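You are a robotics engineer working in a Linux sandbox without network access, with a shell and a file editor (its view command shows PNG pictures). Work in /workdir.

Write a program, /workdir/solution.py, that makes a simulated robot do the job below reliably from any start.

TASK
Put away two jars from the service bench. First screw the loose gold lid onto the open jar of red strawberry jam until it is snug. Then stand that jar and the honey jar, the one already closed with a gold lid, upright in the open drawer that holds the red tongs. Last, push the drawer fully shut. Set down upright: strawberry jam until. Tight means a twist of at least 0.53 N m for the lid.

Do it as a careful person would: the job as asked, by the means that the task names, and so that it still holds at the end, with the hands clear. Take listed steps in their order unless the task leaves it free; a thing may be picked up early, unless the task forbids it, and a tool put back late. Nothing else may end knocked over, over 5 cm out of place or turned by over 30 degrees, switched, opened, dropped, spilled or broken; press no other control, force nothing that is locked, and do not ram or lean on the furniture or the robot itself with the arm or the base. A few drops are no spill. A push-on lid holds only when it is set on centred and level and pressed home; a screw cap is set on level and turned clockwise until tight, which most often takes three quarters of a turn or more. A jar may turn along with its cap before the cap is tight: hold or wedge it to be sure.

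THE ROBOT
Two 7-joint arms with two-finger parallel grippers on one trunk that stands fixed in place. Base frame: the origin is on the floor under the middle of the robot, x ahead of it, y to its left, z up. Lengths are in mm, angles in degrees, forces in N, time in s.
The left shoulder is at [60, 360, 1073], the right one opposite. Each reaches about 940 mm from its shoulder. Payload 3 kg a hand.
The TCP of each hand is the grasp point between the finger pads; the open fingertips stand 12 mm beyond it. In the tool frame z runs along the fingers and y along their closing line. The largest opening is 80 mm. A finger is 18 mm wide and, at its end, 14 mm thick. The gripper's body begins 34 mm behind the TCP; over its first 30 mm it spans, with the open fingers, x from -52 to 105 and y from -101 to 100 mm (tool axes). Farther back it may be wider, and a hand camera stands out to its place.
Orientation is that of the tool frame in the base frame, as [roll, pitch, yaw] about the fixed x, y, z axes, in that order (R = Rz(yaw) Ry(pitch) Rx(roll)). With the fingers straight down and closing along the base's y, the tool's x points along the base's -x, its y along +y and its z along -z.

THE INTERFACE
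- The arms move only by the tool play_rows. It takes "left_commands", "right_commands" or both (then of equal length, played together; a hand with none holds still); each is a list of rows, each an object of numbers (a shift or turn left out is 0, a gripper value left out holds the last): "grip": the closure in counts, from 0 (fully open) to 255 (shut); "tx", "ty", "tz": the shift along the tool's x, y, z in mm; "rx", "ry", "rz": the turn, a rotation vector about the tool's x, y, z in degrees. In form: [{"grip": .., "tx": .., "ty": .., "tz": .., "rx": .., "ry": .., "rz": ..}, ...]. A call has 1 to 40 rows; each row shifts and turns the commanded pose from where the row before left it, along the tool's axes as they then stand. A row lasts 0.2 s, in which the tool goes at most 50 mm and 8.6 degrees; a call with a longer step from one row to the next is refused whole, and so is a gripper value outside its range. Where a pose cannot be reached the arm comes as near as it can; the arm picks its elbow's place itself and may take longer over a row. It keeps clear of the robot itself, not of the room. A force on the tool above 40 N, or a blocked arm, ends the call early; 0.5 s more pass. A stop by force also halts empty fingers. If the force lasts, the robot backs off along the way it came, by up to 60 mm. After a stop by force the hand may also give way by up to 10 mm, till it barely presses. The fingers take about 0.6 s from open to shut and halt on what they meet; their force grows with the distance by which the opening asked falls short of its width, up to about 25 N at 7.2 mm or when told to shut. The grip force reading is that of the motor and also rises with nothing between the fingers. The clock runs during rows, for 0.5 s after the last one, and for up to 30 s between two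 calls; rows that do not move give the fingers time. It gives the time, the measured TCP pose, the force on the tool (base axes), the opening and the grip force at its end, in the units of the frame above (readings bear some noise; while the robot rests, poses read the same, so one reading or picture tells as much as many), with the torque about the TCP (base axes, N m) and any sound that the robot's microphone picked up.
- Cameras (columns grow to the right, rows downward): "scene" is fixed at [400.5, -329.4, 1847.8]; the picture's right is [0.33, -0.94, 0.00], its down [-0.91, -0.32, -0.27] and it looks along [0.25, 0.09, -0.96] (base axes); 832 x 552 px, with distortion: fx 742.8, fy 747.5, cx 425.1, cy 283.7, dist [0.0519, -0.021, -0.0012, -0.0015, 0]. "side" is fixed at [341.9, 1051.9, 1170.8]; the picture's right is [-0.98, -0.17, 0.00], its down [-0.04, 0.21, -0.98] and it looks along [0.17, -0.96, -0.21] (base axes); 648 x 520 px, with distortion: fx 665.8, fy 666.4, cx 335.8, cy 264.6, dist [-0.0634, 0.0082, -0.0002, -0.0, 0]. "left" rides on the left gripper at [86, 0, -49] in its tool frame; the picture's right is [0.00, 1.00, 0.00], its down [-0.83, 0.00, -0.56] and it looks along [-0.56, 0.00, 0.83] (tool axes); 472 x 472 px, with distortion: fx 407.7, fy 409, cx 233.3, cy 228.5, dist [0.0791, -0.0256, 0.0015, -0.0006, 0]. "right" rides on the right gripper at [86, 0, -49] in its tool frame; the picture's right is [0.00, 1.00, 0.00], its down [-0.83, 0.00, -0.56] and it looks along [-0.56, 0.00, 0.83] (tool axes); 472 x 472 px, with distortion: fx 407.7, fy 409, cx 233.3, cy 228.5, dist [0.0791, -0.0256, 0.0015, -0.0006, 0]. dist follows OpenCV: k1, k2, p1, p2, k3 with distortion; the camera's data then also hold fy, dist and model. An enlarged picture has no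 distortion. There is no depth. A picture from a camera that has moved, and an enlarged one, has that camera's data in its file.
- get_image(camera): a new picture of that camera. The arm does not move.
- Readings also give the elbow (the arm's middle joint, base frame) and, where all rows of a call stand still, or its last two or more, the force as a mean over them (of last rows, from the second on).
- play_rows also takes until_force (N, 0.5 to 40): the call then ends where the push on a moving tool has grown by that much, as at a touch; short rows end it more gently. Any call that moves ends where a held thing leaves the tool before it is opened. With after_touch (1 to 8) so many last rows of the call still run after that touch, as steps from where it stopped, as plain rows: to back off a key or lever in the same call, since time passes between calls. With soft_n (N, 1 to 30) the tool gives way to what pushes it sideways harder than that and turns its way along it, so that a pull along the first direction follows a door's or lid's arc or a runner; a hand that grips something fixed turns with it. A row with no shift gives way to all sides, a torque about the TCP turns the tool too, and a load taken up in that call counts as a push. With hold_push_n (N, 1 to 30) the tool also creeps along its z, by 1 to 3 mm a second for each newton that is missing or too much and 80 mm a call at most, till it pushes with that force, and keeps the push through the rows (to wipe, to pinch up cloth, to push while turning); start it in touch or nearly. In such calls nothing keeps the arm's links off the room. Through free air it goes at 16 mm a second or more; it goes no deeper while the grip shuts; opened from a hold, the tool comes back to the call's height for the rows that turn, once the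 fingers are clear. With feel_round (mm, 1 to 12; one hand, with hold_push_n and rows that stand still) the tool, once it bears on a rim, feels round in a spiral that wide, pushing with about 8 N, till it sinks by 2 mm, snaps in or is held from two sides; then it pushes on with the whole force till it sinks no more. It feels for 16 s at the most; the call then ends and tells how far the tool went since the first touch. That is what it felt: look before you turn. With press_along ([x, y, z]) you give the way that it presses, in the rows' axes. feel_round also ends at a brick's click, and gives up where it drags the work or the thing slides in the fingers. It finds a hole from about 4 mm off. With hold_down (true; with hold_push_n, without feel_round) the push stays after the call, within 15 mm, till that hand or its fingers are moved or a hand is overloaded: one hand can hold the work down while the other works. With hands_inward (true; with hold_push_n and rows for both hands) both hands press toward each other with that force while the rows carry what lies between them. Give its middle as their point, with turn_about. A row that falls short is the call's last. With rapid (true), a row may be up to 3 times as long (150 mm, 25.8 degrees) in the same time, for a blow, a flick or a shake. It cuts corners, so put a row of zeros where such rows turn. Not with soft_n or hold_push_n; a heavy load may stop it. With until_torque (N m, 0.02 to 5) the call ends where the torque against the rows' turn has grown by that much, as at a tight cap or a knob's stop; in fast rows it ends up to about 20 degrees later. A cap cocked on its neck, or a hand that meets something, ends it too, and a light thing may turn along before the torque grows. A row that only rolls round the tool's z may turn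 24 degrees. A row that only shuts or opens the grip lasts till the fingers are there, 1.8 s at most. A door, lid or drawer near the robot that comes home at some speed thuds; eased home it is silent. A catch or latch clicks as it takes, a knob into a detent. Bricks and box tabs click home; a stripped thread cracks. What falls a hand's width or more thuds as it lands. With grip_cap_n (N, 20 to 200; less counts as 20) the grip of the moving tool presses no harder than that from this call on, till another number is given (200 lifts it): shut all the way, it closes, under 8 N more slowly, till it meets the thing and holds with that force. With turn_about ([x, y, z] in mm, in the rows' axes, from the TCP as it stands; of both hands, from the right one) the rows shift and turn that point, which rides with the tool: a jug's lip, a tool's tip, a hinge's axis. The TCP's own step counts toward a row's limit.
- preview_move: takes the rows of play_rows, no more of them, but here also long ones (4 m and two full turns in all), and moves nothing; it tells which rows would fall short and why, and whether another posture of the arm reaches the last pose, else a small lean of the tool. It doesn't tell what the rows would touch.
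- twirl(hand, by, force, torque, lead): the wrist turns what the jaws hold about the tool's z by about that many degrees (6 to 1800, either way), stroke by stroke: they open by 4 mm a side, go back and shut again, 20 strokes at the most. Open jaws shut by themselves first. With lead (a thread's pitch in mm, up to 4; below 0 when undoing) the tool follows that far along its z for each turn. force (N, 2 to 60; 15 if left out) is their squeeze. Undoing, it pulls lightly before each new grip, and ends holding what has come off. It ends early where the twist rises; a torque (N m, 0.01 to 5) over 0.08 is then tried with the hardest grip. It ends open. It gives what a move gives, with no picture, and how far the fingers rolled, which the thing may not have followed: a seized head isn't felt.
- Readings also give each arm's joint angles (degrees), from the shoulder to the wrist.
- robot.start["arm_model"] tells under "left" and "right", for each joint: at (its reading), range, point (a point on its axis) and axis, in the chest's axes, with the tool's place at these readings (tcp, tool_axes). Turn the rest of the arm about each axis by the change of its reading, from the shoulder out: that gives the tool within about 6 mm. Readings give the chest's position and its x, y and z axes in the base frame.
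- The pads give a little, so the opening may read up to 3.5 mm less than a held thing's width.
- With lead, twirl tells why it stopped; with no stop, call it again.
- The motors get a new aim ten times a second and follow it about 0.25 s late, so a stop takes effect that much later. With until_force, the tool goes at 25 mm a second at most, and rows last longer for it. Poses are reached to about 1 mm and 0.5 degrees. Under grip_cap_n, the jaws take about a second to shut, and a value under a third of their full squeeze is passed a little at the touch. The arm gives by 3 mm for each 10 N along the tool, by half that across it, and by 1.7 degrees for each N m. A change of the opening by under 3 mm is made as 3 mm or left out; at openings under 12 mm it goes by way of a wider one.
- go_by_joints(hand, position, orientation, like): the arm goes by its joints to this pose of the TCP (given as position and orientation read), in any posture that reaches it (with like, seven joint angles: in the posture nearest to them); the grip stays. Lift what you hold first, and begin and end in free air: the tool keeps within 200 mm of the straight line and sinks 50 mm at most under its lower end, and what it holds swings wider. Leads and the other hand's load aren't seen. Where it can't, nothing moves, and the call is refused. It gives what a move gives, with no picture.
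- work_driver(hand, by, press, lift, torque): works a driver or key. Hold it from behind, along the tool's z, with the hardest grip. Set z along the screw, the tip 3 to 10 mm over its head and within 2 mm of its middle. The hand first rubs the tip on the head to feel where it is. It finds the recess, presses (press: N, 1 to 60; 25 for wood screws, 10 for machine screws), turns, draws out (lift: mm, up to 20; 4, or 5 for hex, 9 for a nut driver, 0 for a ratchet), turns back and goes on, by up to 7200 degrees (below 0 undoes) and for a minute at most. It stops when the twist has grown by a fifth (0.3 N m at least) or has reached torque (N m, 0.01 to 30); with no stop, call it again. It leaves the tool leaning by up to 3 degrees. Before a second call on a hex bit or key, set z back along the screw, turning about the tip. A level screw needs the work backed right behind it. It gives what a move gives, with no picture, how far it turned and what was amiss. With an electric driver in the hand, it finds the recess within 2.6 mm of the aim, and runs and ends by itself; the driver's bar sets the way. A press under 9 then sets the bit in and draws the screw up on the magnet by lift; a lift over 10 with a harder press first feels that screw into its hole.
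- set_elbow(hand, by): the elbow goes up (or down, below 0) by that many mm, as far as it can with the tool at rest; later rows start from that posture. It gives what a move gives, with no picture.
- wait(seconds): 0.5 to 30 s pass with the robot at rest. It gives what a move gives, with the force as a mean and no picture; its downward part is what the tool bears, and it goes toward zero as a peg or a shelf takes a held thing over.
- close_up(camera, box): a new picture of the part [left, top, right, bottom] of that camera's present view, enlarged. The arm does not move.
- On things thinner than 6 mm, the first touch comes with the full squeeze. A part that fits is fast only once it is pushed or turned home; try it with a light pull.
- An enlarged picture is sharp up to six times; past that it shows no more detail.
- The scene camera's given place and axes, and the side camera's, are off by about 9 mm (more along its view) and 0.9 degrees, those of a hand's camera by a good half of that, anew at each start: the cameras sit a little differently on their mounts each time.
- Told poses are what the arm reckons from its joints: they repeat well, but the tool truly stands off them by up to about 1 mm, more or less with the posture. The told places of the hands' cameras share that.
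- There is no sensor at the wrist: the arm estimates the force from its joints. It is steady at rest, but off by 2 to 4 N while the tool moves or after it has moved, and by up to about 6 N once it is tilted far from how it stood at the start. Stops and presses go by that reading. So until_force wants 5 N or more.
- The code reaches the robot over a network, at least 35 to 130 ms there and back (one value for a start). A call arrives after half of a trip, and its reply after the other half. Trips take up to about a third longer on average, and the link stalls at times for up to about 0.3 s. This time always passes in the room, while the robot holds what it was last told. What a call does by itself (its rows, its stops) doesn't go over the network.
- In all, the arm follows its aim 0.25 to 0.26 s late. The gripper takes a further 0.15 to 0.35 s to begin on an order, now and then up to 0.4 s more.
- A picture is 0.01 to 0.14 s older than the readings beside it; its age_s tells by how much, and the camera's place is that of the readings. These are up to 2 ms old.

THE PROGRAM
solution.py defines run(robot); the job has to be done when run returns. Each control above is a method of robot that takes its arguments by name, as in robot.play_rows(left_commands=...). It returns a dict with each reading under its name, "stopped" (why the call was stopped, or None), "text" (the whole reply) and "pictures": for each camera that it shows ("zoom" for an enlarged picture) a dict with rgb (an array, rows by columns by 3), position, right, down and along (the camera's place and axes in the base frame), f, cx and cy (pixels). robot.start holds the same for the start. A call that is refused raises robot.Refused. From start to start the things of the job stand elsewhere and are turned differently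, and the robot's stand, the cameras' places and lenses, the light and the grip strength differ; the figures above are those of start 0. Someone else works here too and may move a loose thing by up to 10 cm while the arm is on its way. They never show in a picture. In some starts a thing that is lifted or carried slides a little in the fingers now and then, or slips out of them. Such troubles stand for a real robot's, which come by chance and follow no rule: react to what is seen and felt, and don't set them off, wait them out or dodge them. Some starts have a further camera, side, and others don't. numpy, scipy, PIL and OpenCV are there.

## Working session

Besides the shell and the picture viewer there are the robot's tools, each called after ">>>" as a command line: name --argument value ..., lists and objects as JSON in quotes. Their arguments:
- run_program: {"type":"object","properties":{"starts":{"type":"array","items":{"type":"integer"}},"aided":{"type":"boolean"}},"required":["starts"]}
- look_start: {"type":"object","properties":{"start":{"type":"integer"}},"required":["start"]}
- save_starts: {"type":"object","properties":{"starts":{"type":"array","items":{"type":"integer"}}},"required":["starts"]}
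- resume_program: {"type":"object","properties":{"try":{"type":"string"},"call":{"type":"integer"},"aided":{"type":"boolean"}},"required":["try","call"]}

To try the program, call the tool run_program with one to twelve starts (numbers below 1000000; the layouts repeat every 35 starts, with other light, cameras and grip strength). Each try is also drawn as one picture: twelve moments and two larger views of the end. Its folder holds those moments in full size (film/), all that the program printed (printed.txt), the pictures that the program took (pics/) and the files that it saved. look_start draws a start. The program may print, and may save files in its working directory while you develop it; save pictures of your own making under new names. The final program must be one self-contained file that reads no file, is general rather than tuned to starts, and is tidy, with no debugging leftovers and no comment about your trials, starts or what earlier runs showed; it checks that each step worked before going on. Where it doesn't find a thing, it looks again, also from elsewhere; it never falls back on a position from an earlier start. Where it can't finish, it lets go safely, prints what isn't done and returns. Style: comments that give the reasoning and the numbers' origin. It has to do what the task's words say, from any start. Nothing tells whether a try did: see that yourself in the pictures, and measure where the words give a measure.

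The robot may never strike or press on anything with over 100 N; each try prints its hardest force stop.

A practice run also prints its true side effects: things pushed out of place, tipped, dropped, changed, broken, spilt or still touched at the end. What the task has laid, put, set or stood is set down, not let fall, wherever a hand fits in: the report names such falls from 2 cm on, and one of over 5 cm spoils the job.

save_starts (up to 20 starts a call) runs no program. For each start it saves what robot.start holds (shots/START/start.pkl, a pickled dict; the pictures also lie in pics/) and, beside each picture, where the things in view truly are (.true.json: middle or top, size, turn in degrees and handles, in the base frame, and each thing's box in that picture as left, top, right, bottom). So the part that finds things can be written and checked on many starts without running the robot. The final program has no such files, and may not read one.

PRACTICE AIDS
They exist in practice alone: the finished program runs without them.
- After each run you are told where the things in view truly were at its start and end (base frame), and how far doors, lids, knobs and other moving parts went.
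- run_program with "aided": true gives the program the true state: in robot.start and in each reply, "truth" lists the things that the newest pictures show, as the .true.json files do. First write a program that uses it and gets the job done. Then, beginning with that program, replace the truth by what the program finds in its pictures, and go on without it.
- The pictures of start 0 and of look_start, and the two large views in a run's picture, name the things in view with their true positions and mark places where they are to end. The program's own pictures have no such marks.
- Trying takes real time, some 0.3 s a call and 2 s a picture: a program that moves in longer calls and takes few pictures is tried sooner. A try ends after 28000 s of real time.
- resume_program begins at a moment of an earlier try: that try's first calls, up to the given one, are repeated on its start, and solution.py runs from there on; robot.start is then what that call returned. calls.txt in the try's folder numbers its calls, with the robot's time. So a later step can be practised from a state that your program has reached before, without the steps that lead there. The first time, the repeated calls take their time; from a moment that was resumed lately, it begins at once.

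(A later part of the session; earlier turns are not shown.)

>>> run_program --starts '[1060,1061,1062,1063,1064,1065,1066,1067,1068,1069,1070,1071]'

```text
start 1060: the program ran to its end; ended at 220 s after 99 calls; force stops 0; side effects: none; picture: runs/047_start1060/film.png
truly, at the start (base frame, mm): strawberry jam jar middle [632.0, -292.0, 951.0], turned -113.0 degrees; second left service bench drawer inside top [751.0, 177.0, 610.0], turned -90.0 degrees; honey jar middle [678.0, 220.0, 948.0], turned 10.0 degrees; second left service bench drawer middle [679.0, 177.0, 626.0], slid to 240.0 (shut 0.0, open 655.0); lid middle [678.0, 220.0, 992.0], turned 10.0 degrees; lid middle [680.0, -78.0, 907.0], turned -90.0 degrees
truly, at the end (base frame, mm): strawberry jam jar middle [715.0, 111.0, 661.0], turned -45.0 degrees; honey jar middle [716.0, 302.0, 658.0], turned 22.0 degrees; second left service bench drawer middle [919.0, 177.0, 626.0], slid to -0.0 (shut 0.0, open 655.0)
truly, parts that move: second left service bench drawer slides from 0 (shut) to 655 (open) mm: 240 at the start, -0 to 240 on the way, -0 at the end; sandwich press switch turns from -7 (shut) to 7 (open) degrees: -7 at the start, -7 to -7 on the way, -7 at the end; sandwich press lid turns from 0 (shut) to 100 (open) degrees: -0 at the start, -0 to -0 on the way, -0 at the end; top left service bench drawer slides from 0 (shut) to 655 (open) mm: 0 at the start, 0 to 0 on the way, 0 at the end; toaster browning dial turns from 0 (shut) to 250 (open) degrees: 100 at the start, 100 to 100 on the way, 100 at the end; toaster cancel button slides from 0 (shut) to 2 (open) mm: -0 at the start, -0 to -0 on the way, -0 at the end; left service bench cupboard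 door turns from 0 (shut) to 94 (open) degrees: 0 at the start, 0 to 0 on the way, 0 at the end; third left service bench drawer slides from 0 (shut) to 655 (open) mm: 0 at the start, 0 to 0 on the way, 0 at the end
The lid is tight: it took a twist of 0.67 N m.

start 1061: the program ran to its end; ended at 254 s after 111 calls; force stops 0; side effects: none; picture: runs/047_start1061/film.png
truly, at the start (base frame, mm): strawberry jam jar middle [779.0, -289.0, 951.0], turned -30.0 degrees; second left service bench drawer inside top [751.0, 77.0, 610.0], turned -90.0 degrees; honey jar middle [852.0, 137.0, 948.0], turned 41.0 degrees; second left service bench drawer middle [679.0, 77.0, 626.0], slid to 240.0 (shut 0.0, open 655.0); lid middle [680.0, 44.0, 907.0], turned -90.0 degrees; lid middle [852.0, 137.0, 992.0], turned 41.0 degrees; toast rack middle [915.0, 274.0, 960.0], turned -90.0 degrees; slice of bread middle [947.0, -460.0, 929.0]; sandwich press switch middle [999.0, -280.0, 928.0], turned to -7.0 degrees (shut -7.0, open 7.0)
truly, at the end (base frame, mm): strawberry jam jar middle [720.0, 17.0, 661.0], turned 28.0 degrees; honey jar middle [718.0, 217.0, 658.0], turned 56.0 degrees; second left service bench drawer middle [919.0, 77.0, 626.0], slid to -0.0 (shut 0.0, open 655.0)
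truly, parts that move: second left service bench drawer slides from 0 (shut) to 655 (open) mm: 240 at the start, -0 to 240 on the way, -0 at the end; sandwich press switch turns from -7 (shut) to 7 (open) degrees: -7 at the start, -7 to -7 on the way, -7 at the end; toaster browning dial turns from 0 (shut) to 250 (open) degrees: 100 at the start, 100 to 100 on the way, 100 at the end; top left service bench drawer slides from 0 (shut) to 655 (open) mm: 0 at the start, 0 to 0 on the way, 0 at the end; toaster cancel button slides from 0 (shut) to 2 (open) mm: -0 at the start, -0 to -0 on the way, -0 at the end; sandwich press lid turns from 0 (shut) to 100 (open) degrees: -0 at the start, -0 to -0 on the way, -0 at the end; toaster lever slides from 0 (shut) to 76 (open) mm: -0 at the start, -0 to -0 on the way, -0 at the end; left service bench cupboard door turns from 0 (shut) to 94 (open) degrees: 0 at the start, 0 to 0 on the way, 0 at the end
The lid is tight: it took a twist of 0.85 N m.

start 1062: the program ran to its end; ended at 238 s after 99 calls; force stops 0; side effects: none; picture: runs/047_start1062/film.png
truly, at the start (base frame, mm): strawberry jam jar middle [821.0, -488.0, 951.0], turned -164.0 degrees; honey jar middle [637.0, 145.0, 948.0], turned 42.0 degrees; second left service bench drawer middle [679.0, 77.0, 626.0], slid to 240.0 (shut 0.0, open 655.0); lid middle [637.0, 145.0, 992.0], turned 42.0 degrees; lid middle [680.0, -227.0, 907.0], turned -90.0 degrees; toast rack middle [915.0, 3.0, 960.0], turned -90.0 degrees
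truly, at the end (base frame, mm): strawberry jam jar middle [719.0, 17.0, 661.0], turned -89.0 degrees; honey jar middle [720.0, 220.0, 658.0], turned 63.0 degrees; second left service bench drawer middle [919.0, 77.0, 626.0], slid to -0.0 (shut 0.0, open 655.0)
truly, parts that move: second left service bench drawer slides from 0 (shut) to 655 (open) mm: 240 at the start, -0 to 240 on the way, -0 at the end; sandwich press switch turns from -7 (shut) to 7 (open) degrees: -7 at the start, -7 to -7 on the way, -7 at the end; sandwich press lid turns from 0 (shut) to 100 (open) degrees: -0 at the start, -0 to -0 on the way, -0 at the end; top left service bench drawer slides from 0 (shut) to 655 (open) mm: 0 at the start, 0 to 0 on the way, 0 at the end; left service bench cupboard door turns from 0 (shut) to 94 (open) degrees: 0 at the start, 0 to 0 on the way, 0 at the end; toaster browning dial turns from 0 (shut) to 250 (open) degrees: 100 at the start, 100 to 100 on the way, 100 at the end; toaster cancel button slides from 0 (shut) to 2 (open) mm: -0 at the start, -0 to -0 on the way, -0 at the end; third left service bench drawer slides from 0 (shut) to 655 (open) mm: 0 at the start, 0 to 0 on the way, 0 at the end
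The lid is tight: it took a twist of 0.88 N m.

start 1063: the program ran to its end; ended at 248 s after 118 calls; force stops 0; side effects: none; picture: runs/047_start1063/film.png
truly, at the start (base frame, mm): strawberry jam jar middle [818.0, 102.0, 951.0], turned 40.0 degrees; honey jar middle [746.0, 285.0, 948.0], turned 21.0 degrees; second left service bench drawer middle [629.0, 127.0, 626.0], slid to 240.0 (shut 0.0, open 655.0); lid middle [746.0, 285.0, 992.0], turned 21.0 degrees; lid middle [630.0, 94.0, 907.0], turned -90.0 degrees; sandwich press switch middle [949.0, -230.0, 928.0], turned to -7.0 degrees (shut -7.0, open 7.0); slice of bread middle [897.0, -410.0, 929.0]; toast rack middle [865.0, 324.0, 960.0], turned -90.0 degrees
truly, at the end (base frame, mm): strawberry jam jar middle [666.0, 263.0, 661.0], turned -143.0 degrees; honey jar middle [667.0, 144.0, 658.0], turned 26.0 degrees; second left service bench drawer middle [869.0, 127.0, 626.0], slid to -0.0 (shut 0.0, open 655.0)
truly, parts that move: second left service bench drawer slides from 0 (shut) to 655 (open) mm: 240 at the start, -0 to 240 on the way, -0 at the end; sandwich press switch turns from -7 (shut) to 7 (open) degrees: -7 at the start, -7 to -7 on the way, -7 at the end; toaster browning dial turns from 0 (shut) to 250 (open) degrees: 100 at the start, 100 to 100 on the way, 100 at the end; toaster cancel button slides from 0 (shut) to 2 (open) mm: -0 at the start, -0 to -0 on the way, -0 at the end; toaster lever slides from 0 (shut) to 76 (open) mm: -0 at the start, -0 to -0 on the way, -0 at the end; sandwich press lid turns from 0 (shut) to 100 (open) degrees: -0 at the start, -0 to -0 on the way, -0 at the end; top left service bench drawer slides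 from 0 (shut) to 655 (open) mm: 0 at the start, 0 to 0 on the way, 0 at the end; left service bench cupboard door turns from 0 (shut) to 94 (open) degrees: 0 at the start, 0 to 0 on the way, 0 at the end
The lid is tight: it took a twist of 0.80 N m.

start 1064: the program ran to its end; ended at 254 s after 113 calls; force stops 1, the hardest at 40 N; side effects: none; picture: runs/047_start1064/film.png
truly, at the start (base frame, mm): strawberry jam jar middle [907.0, -345.0, 951.0], turned -62.0 degrees; second left service bench drawer inside top [851.0, 177.0, 610.0], turned -90.0 degrees; honey jar middle [791.0, 324.0, 948.0], turned 62.0 degrees; second left service bench drawer middle [779.0, 177.0, 626.0], slid to 240.0 (shut 0.0, open 655.0); lid middle [791.0, 324.0, 992.0], turned 62.0 degrees; lid middle [780.0, -100.0, 907.0], turned -90.0 degrees
truly, at the end (base frame, mm): strawberry jam jar middle [815.0, 122.0, 661.0], turned 11.0 degrees; honey jar middle [819.0, 321.0, 658.0], turned 65.0 degrees; second left service bench drawer middle [1019.0, 177.0, 626.0], slid to -0.0 (shut 0.0, open 655.0)
truly, parts that move: second left service bench drawer slides from 0 (shut) to 655 (open) mm: 240 at the start, 0 to 240 on the way, -0 at the end; sandwich press switch turns from -7 (shut) to 7 (open) degrees: -7 at the start, -7 to -7 on the way, -7 at the end; sandwich press lid turns from 0 (shut) to 100 (open) degrees: -0 at the start, -0 to -0 on the way, -0 at the end; top left service bench drawer slides from 0 (shut) to 655 (open) mm: 0 at the start, 0 to 0 on the way, 0 at the end; left service bench cupboard door turns from 0 (shut) to 94 (open) degrees: 0 at the start, 0 to 0 on the way, 0 at the end; toaster cancel button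 slides from 0 (shut) to 2 (open) mm: -0 at the start, -0 to -0 on the way, -0 at the end; toaster browning dial turns from 0 (shut) to 250 (open) degrees: 100 at the start, 100 to 100 on the way, 100 at the end; toaster lever slides from 0 (shut) to 76 (open) mm: -0 at the start, -0 to -0 on the way, -0 at the end
The lid is tight: it took a twist of 0.84 N m.

start 1065: the program ran to its end; ended at 246 s after 111 calls; force stops 0; side effects: none; picture: runs/047_start1065/film.png
truly, at the start (base frame, mm): strawberry jam jar middle [866.0, -228.0, 951.0], turned 46.0 degrees; second left service bench drawer inside top [751.0, 77.0, 610.0], turned -90.0 degrees; honey jar middle [687.0, 131.0, 948.0], turned 173.0 degrees; second left service bench drawer middle [679.0, 77.0, 626.0], slid to 240.0 (shut 0.0, open 655.0); lid middle [687.0, 131.0, 992.0], turned 173.0 degrees; lid middle [680.0, -234.0, 907.0], turned -90.0 degrees
truly, at the end (base frame, mm): strawberry jam jar middle [716.0, 24.0, 661.0], turned 124.0 degrees; honey jar middle [716.0, 217.0, 658.0], turned -168.0 degrees; second left service bench drawer middle [919.0, 77.0, 626.0], slid to -0.0 (shut 0.0, open 655.0)
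truly, parts that move: second left service bench drawer slides from 0 (shut) to 655 (open) mm: 240 at the start, -0 to 240 on the way, -0 at the end; sandwich press switch turns from -7 (shut) to 7 (open) degrees: -7 at the start, -7 to -7 on the way, -7 at the end; sandwich press lid turns from 0 (shut) to 100 (open) degrees: -0 at the start, -0 to -0 on the way, -0 at the end; toaster browning dial turns from 0 (shut) to 250 (open) degrees: 100 at the start, 100 to 100 on the way, 100 at the end; top left service bench drawer slides from 0 (shut) to 655 (open) mm: 0 at the start, 0 to 0 on the way, 0 at the end; left service bench cupboard door turns from 0 (shut) to 94 (open) degrees: 0 at the start, 0 to 0 on the way, 0 at the end; toaster cancel button slides from 0 (shut) to 2 (open) mm: -0 at the start, -0 to -0 on the way, -0 at the end; toaster lever slides from 0 (shut) to 76 (open) mm: -0 at the start, -0 to -0 on the way, -0 at the end
The lid is tight: it took a twist of 0.74 N m.

start 1066: the program ran to its end; ended at 235 s after 105 calls; force stops 0; side effects: none; picture: runs/047_start1066/film.png
truly, at the start (base frame, mm): strawberry jam jar middle [709.0, -167.0, 951.0], turned 139.0 degrees; honey jar middle [628.0, 123.0, 948.0], turned 103.0 degrees; second left service bench drawer middle [679.0, -23.0, 626.0], slid to 240.0 (shut 0.0, open 655.0); lid middle [628.0, 123.0, 992.0], turned 103.0 degrees; lid middle [680.0, -264.0, 907.0], turned -90.0 degrees
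truly, at the end (base frame, mm): strawberry jam jar middle [719.0, -88.0, 661.0], turned -171.0 degrees; honey jar middle [721.0, 112.0, 658.0], turned 126.0 degrees; second left service bench drawer middle [919.0, -23.0, 626.0], slid to -0.0 (shut 0.0, open 655.0)
truly, parts that move: second left service bench drawer slides from 0 (shut) to 655 (open) mm: 240 at the start, -0 to 240 on the way, -0 at the end; sandwich press switch turns from -7 (shut) to 7 (open) degrees: -7 at the start, -7 to -7 on the way, -7 at the end; sandwich press lid turns from 0 (shut) to 100 (open) degrees: -0 at the start, -0 to -0 on the way, -0 at the end; top left service bench drawer slides from 0 (shut) to 655 (open) mm: 0 at the start, 0 to 0 on the way, 0 at the end; toaster browning dial turns from 0 (shut) to 250 (open) degrees: 100 at the start, 100 to 100 on the way, 100 at the end; toaster cancel button slides from 0 (shut) to 2 (open) mm: -0 at the start, -0 to -0 on the way, -0 at the end; third left service bench drawer slides from 0 (shut) to 655 (open) mm: 0 at the start, 0 to 0 on the way, 0 at the end
The lid is tight: it took a twist of 0.75 N m.

start 1067: the program ran to its end; ended at 236 s after 112 calls; force stops 0; side effects: none; picture: runs/047_start1067/film.png
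truly, at the start (base frame, mm): strawberry jam jar middle [879.0, -199.0, 951.0], turned -29.0 degrees; second left service bench drawer inside top [801.0, 27.0, 610.0], turned -90.0 degrees; honey jar middle [716.0, 200.0, 948.0], turned -90.0 degrees; second left service bench drawer middle [729.0, 27.0, 626.0], slid to 240.0 (shut 0.0, open 655.0); lid middle [716.0, 200.0, 992.0], turned -90.0 degrees; lid middle [730.0, -12.0, 907.0], turned -90.0 degrees
truly, at the end (base frame, mm): strawberry jam jar middle [767.0, -40.0, 661.0], turned 32.0 degrees; honey jar middle [768.0, 161.0, 658.0], turned -76.0 degrees; second left service bench drawer middle [969.0, 27.0, 626.0], slid to -0.0 (shut 0.0, open 655.0)
truly, parts that move: second left service bench drawer slides from 0 (shut) to 655 (open) mm: 240 at the start, -0 to 240 on the way, -0 at the end; sandwich press switch turns from -7 (shut) to 7 (open) degrees: -7 at the start, -7 to -7 on the way, -7 at the end; sandwich press lid turns from 0 (shut) to 100 (open) degrees: -0 at the start, -0 to -0 on the way, -0 at the end; toaster browning dial turns from 0 (shut) to 250 (open) degrees: 100 at the start, 100 to 100 on the way, 100 at the end; top left service bench drawer slides from 0 (shut) to 655 (open) mm: 0 at the start, 0 to 0 on the way, 0 at the end; toaster cancel button slides from 0 (shut) to 2 (open) mm: -0 at the start, -0 to -0 on the way, -0 at the end; toaster lever slides from 0 (shut) to 76 (open) mm: -0 at the start, -0 to -0 on the way, -0 at the end; third left service bench drawer slides from 0 (shut) to 655 (open) mm: 0 at the start, 0 to 0 on the way, 0 at the end
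The lid is tight: it took a twist of 0.71 N m.

start 1068: the program ran to its end; ended at 262 s after 115 calls; force stops 0; side effects: none; picture: runs/047_start1068/film.png
truly, at the start (base frame, mm): strawberry jam jar middle [722.0, -334.0, 951.0], turned 143.0 degrees; second left service bench drawer inside top [751.0, 77.0, 610.0], turned -90.0 degrees; honey jar middle [810.0, 9.0, 948.0], turned -36.0 degrees; second left service bench drawer middle [679.0, 77.0, 626.0], slid to 240.0 (shut 0.0, open 655.0); lid middle [680.0, -100.0, 907.0], turned -90.0 degrees; lid middle [810.0, 9.0, 992.0], turned -36.0 degrees
truly, at the end (base frame, mm): strawberry jam jar middle [711.0, 19.0, 661.0], turned -144.0 degrees; honey jar middle [713.0, 220.0, 658.0], turned -9.0 degrees; second left service bench drawer middle [919.0, 77.0, 626.0], slid to -0.0 (shut 0.0, open 655.0)
truly, parts that move: second left service bench drawer slides from 0 (shut) to 655 (open) mm: 240 at the start, -0 to 240 on the way, -0 at the end; sandwich press switch turns from -7 (shut) to 7 (open) degrees: -7 at the start, -7 to -7 on the way, -7 at the end; top left service bench drawer slides from 0 (shut) to 655 (open) mm: 0 at the start, 0 to 0 on the way, 0 at the end; toaster browning dial turns from 0 (shut) to 250 (open) degrees: 100 at the start, 100 to 100 on the way, 100 at the end; sandwich press lid turns from 0 (shut) to 100 (open) degrees: -0 at the start, -0 to -0 on the way, -0 at the end; toaster cancel button slides from 0 (shut) to 2 (open) mm: -0 at the start, -0 to -0 on the way, -0 at the end; toaster lever slides from 0 (shut) to 76 (open) mm: -0 at the start, -0 to -0 on the way, -0 at the end; left service bench cupboard door turns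 from 0 (shut) to 94 (open) degrees: 0 at the start, 0 to 0 on the way, 0 at the end
The lid is tight: it took a twist of 0.85 N m.

start 1069: the program ran to its end; ended at 247 s after 113 calls; force stops 0; side effects: none; picture: runs/047_start1069/film.png
truly, at the start (base frame, mm): strawberry jam jar middle [906.0, -231.0, 951.0], turned 114.0 degrees; honey jar middle [761.0, 65.0, 948.0], turned 68.0 degrees; second left service bench drawer middle [729.0, -73.0, 626.0], slid to 240.0 (shut 0.0, open 655.0); lid middle [761.0, 65.0, 992.0], turned 68.0 degrees; lid middle [730.0, -111.0, 907.0], turned -90.0 degrees; toast rack middle [965.0, 119.0, 960.0], turned -90.0 degrees
truly, at the end (base frame, mm): strawberry jam jar middle [767.0, -131.0, 661.0], turned 177.0 degrees; honey jar middle [770.0, 68.0, 658.0], turned 90.0 degrees; second left service bench drawer middle [969.0, -73.0, 626.0], slid to -0.0 (shut 0.0, open 655.0)
truly, parts that move: second left service bench drawer slides from 0 (shut) to 655 (open) mm: 240 at the start, 0 to 240 on the way, -0 at the end; sandwich press lid turns from 0 (shut) to 100 (open) degrees: -0 at the start, -0 to -0 on the way, -0 at the end; sandwich press switch turns from -7 (shut) to 7 (open) degrees: -7 at the start, -7 to -7 on the way, -7 at the end; toaster browning dial turns from 0 (shut) to 250 (open) degrees: 100 at the start, 100 to 100 on the way, 100 at the end; toaster lever slides from 0 (shut) to 76 (open) mm: -0 at the start, -0 to -0 on the way, -0 at the end; toaster cancel button slides from 0 (shut) to 2 (open) mm: -0 at the start, -0 to -0 on the way, -0 at the end; top left service bench drawer slides from 0 (shut) to 655 (open) mm: 0 at the start, 0 to 0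 on the way, 0 at the end; third left service bench drawer slides from 0 (shut) to 655 (open) mm: 0 at the start, 0 to 0 on the way, 0 at the end
The lid is tight: it took a twist of 0.91 N m.

start 1070: the program ran to its end; ended at 251 s after 112 calls; force stops 0; side effects: none; picture: runs/047_start1070/film.png
truly, at the start (base frame, mm): strawberry jam jar middle [804.0, -170.0, 951.0], turned 12.0 degrees; second left service bench drawer inside top [751.0, -23.0, 610.0], turned -90.0 degrees; honey jar middle [755.0, 154.0, 948.0], turned 115.0 degrees; second left service bench drawer middle [679.0, -23.0, 626.0], slid to 240.0 (shut 0.0, open 655.0); lid middle [755.0, 154.0, 992.0], turned 115.0 degrees; lid middle [680.0, -247.0, 907.0], turned -90.0 degrees
truly, at the end (base frame, mm): strawberry jam jar middle [716.0, -82.0, 661.0], turned 65.0 degrees; honey jar middle [716.0, 117.0, 658.0], turned 131.0 degrees; second left service bench drawer middle [919.0, -23.0, 626.0], slid to -0.0 (shut 0.0, open 655.0)
truly, parts that move: second left service bench drawer slides from 0 (shut) to 655 (open) mm: 240 at the start, -0 to 240 on the way, -0 at the end; sandwich press lid turns from 0 (shut) to 100 (open) degrees: -0 at the start, -0 to -0 on the way, -0 at the end; sandwich press switch turns from -7 (shut) to 7 (open) degrees: -7 at the start, -7 to -7 on the way, -7 at the end; toaster browning dial turns from 0 (shut) to 250 (open) degrees: 100 at the start, 100 to 100 on the way, 100 at the end; top left service bench drawer slides from 0 (shut) to 655 (open) mm: 0 at the start, 0 to 0 on the way, 0 at the end; toaster cancel button slides from 0 (shut) to 2 (open) mm: -0 at the start, -0 to -0 on the way, -0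 at the end; toaster lever slides from 0 (shut) to 76 (open) mm: -0 at the start, -0 to -0 on the way, -0 at the end; third left service bench drawer slides from 0 (shut) to 655 (open) mm: 0 at the start, 0 to 0 on the way, 0 at the end
The lid is tight: it took a twist of 0.90 N m.

start 1071: the program ran to its end; ended at 228 s after 101 calls; force stops 0; side effects: none; picture: runs/047_start1071/film.png
truly, at the start (base frame, mm): strawberry jam jar middle [695.0, -499.0, 951.0], turned -85.0 degrees; second left service bench drawer inside top [751.0, 77.0, 610.0], turned -90.0 degrees; honey jar middle [758.0, -128.0, 948.0], turned 63.0 degrees; second left service bench drawer middle [679.0, 77.0, 626.0], slid to 240.0 (shut 0.0, open 655.0); lid middle [680.0, -224.0, 907.0], turned -90.0 degrees; lid middle [758.0, -128.0, 992.0], turned 63.0 degrees; toast rack middle [915.0, 6.0, 960.0], turned -90.0 degrees
truly, at the end (base frame, mm): strawberry jam jar middle [719.0, 13.0, 661.0], turned 7.0 degrees; honey jar middle [723.0, 133.0, 658.0], turned 44.0 degrees; second left service bench drawer middle [919.0, 77.0, 626.0], slid to -0.0 (shut 0.0, open 655.0)
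truly, parts that move: second left service bench drawer slides from 0 (shut) to 655 (open) mm: 240 at the start, 0 to 240 on the way, -0 at the end; sandwich press switch turns from -7 (shut) to 7 (open) degrees: -7 at the start, -7 to -7 on the way, -7 at the end; sandwich press lid turns from 0 (shut) to 100 (open) degrees: -0 at the start, -0 to -0 on the way, -0 at the end; top left service bench drawer slides from 0 (shut) to 655 (open) mm: 0 at the start, 0 to 0 on the way, 0 at the end; left service bench cupboard door turns from 0 (shut) to 94 (open) degrees: 0 at the start, 0 to 0 on the way, 0 at the end; toaster browning dial turns from 0 (shut) to 250 (open) degrees: 100 at the start, 100 to 100 on the way, 100 at the end; toaster cancel button slides from 0 (shut) to 2 (open) mm: -0 at the start, -0 to -0 on the way, -0 at the end; third left service bench drawer slides from 0 (shut) to 655 (open) mm: 0 at the start, 0 to 0 on the way, 0 at the end
The lid is tight: it took a twist of 0.91 N m.
```

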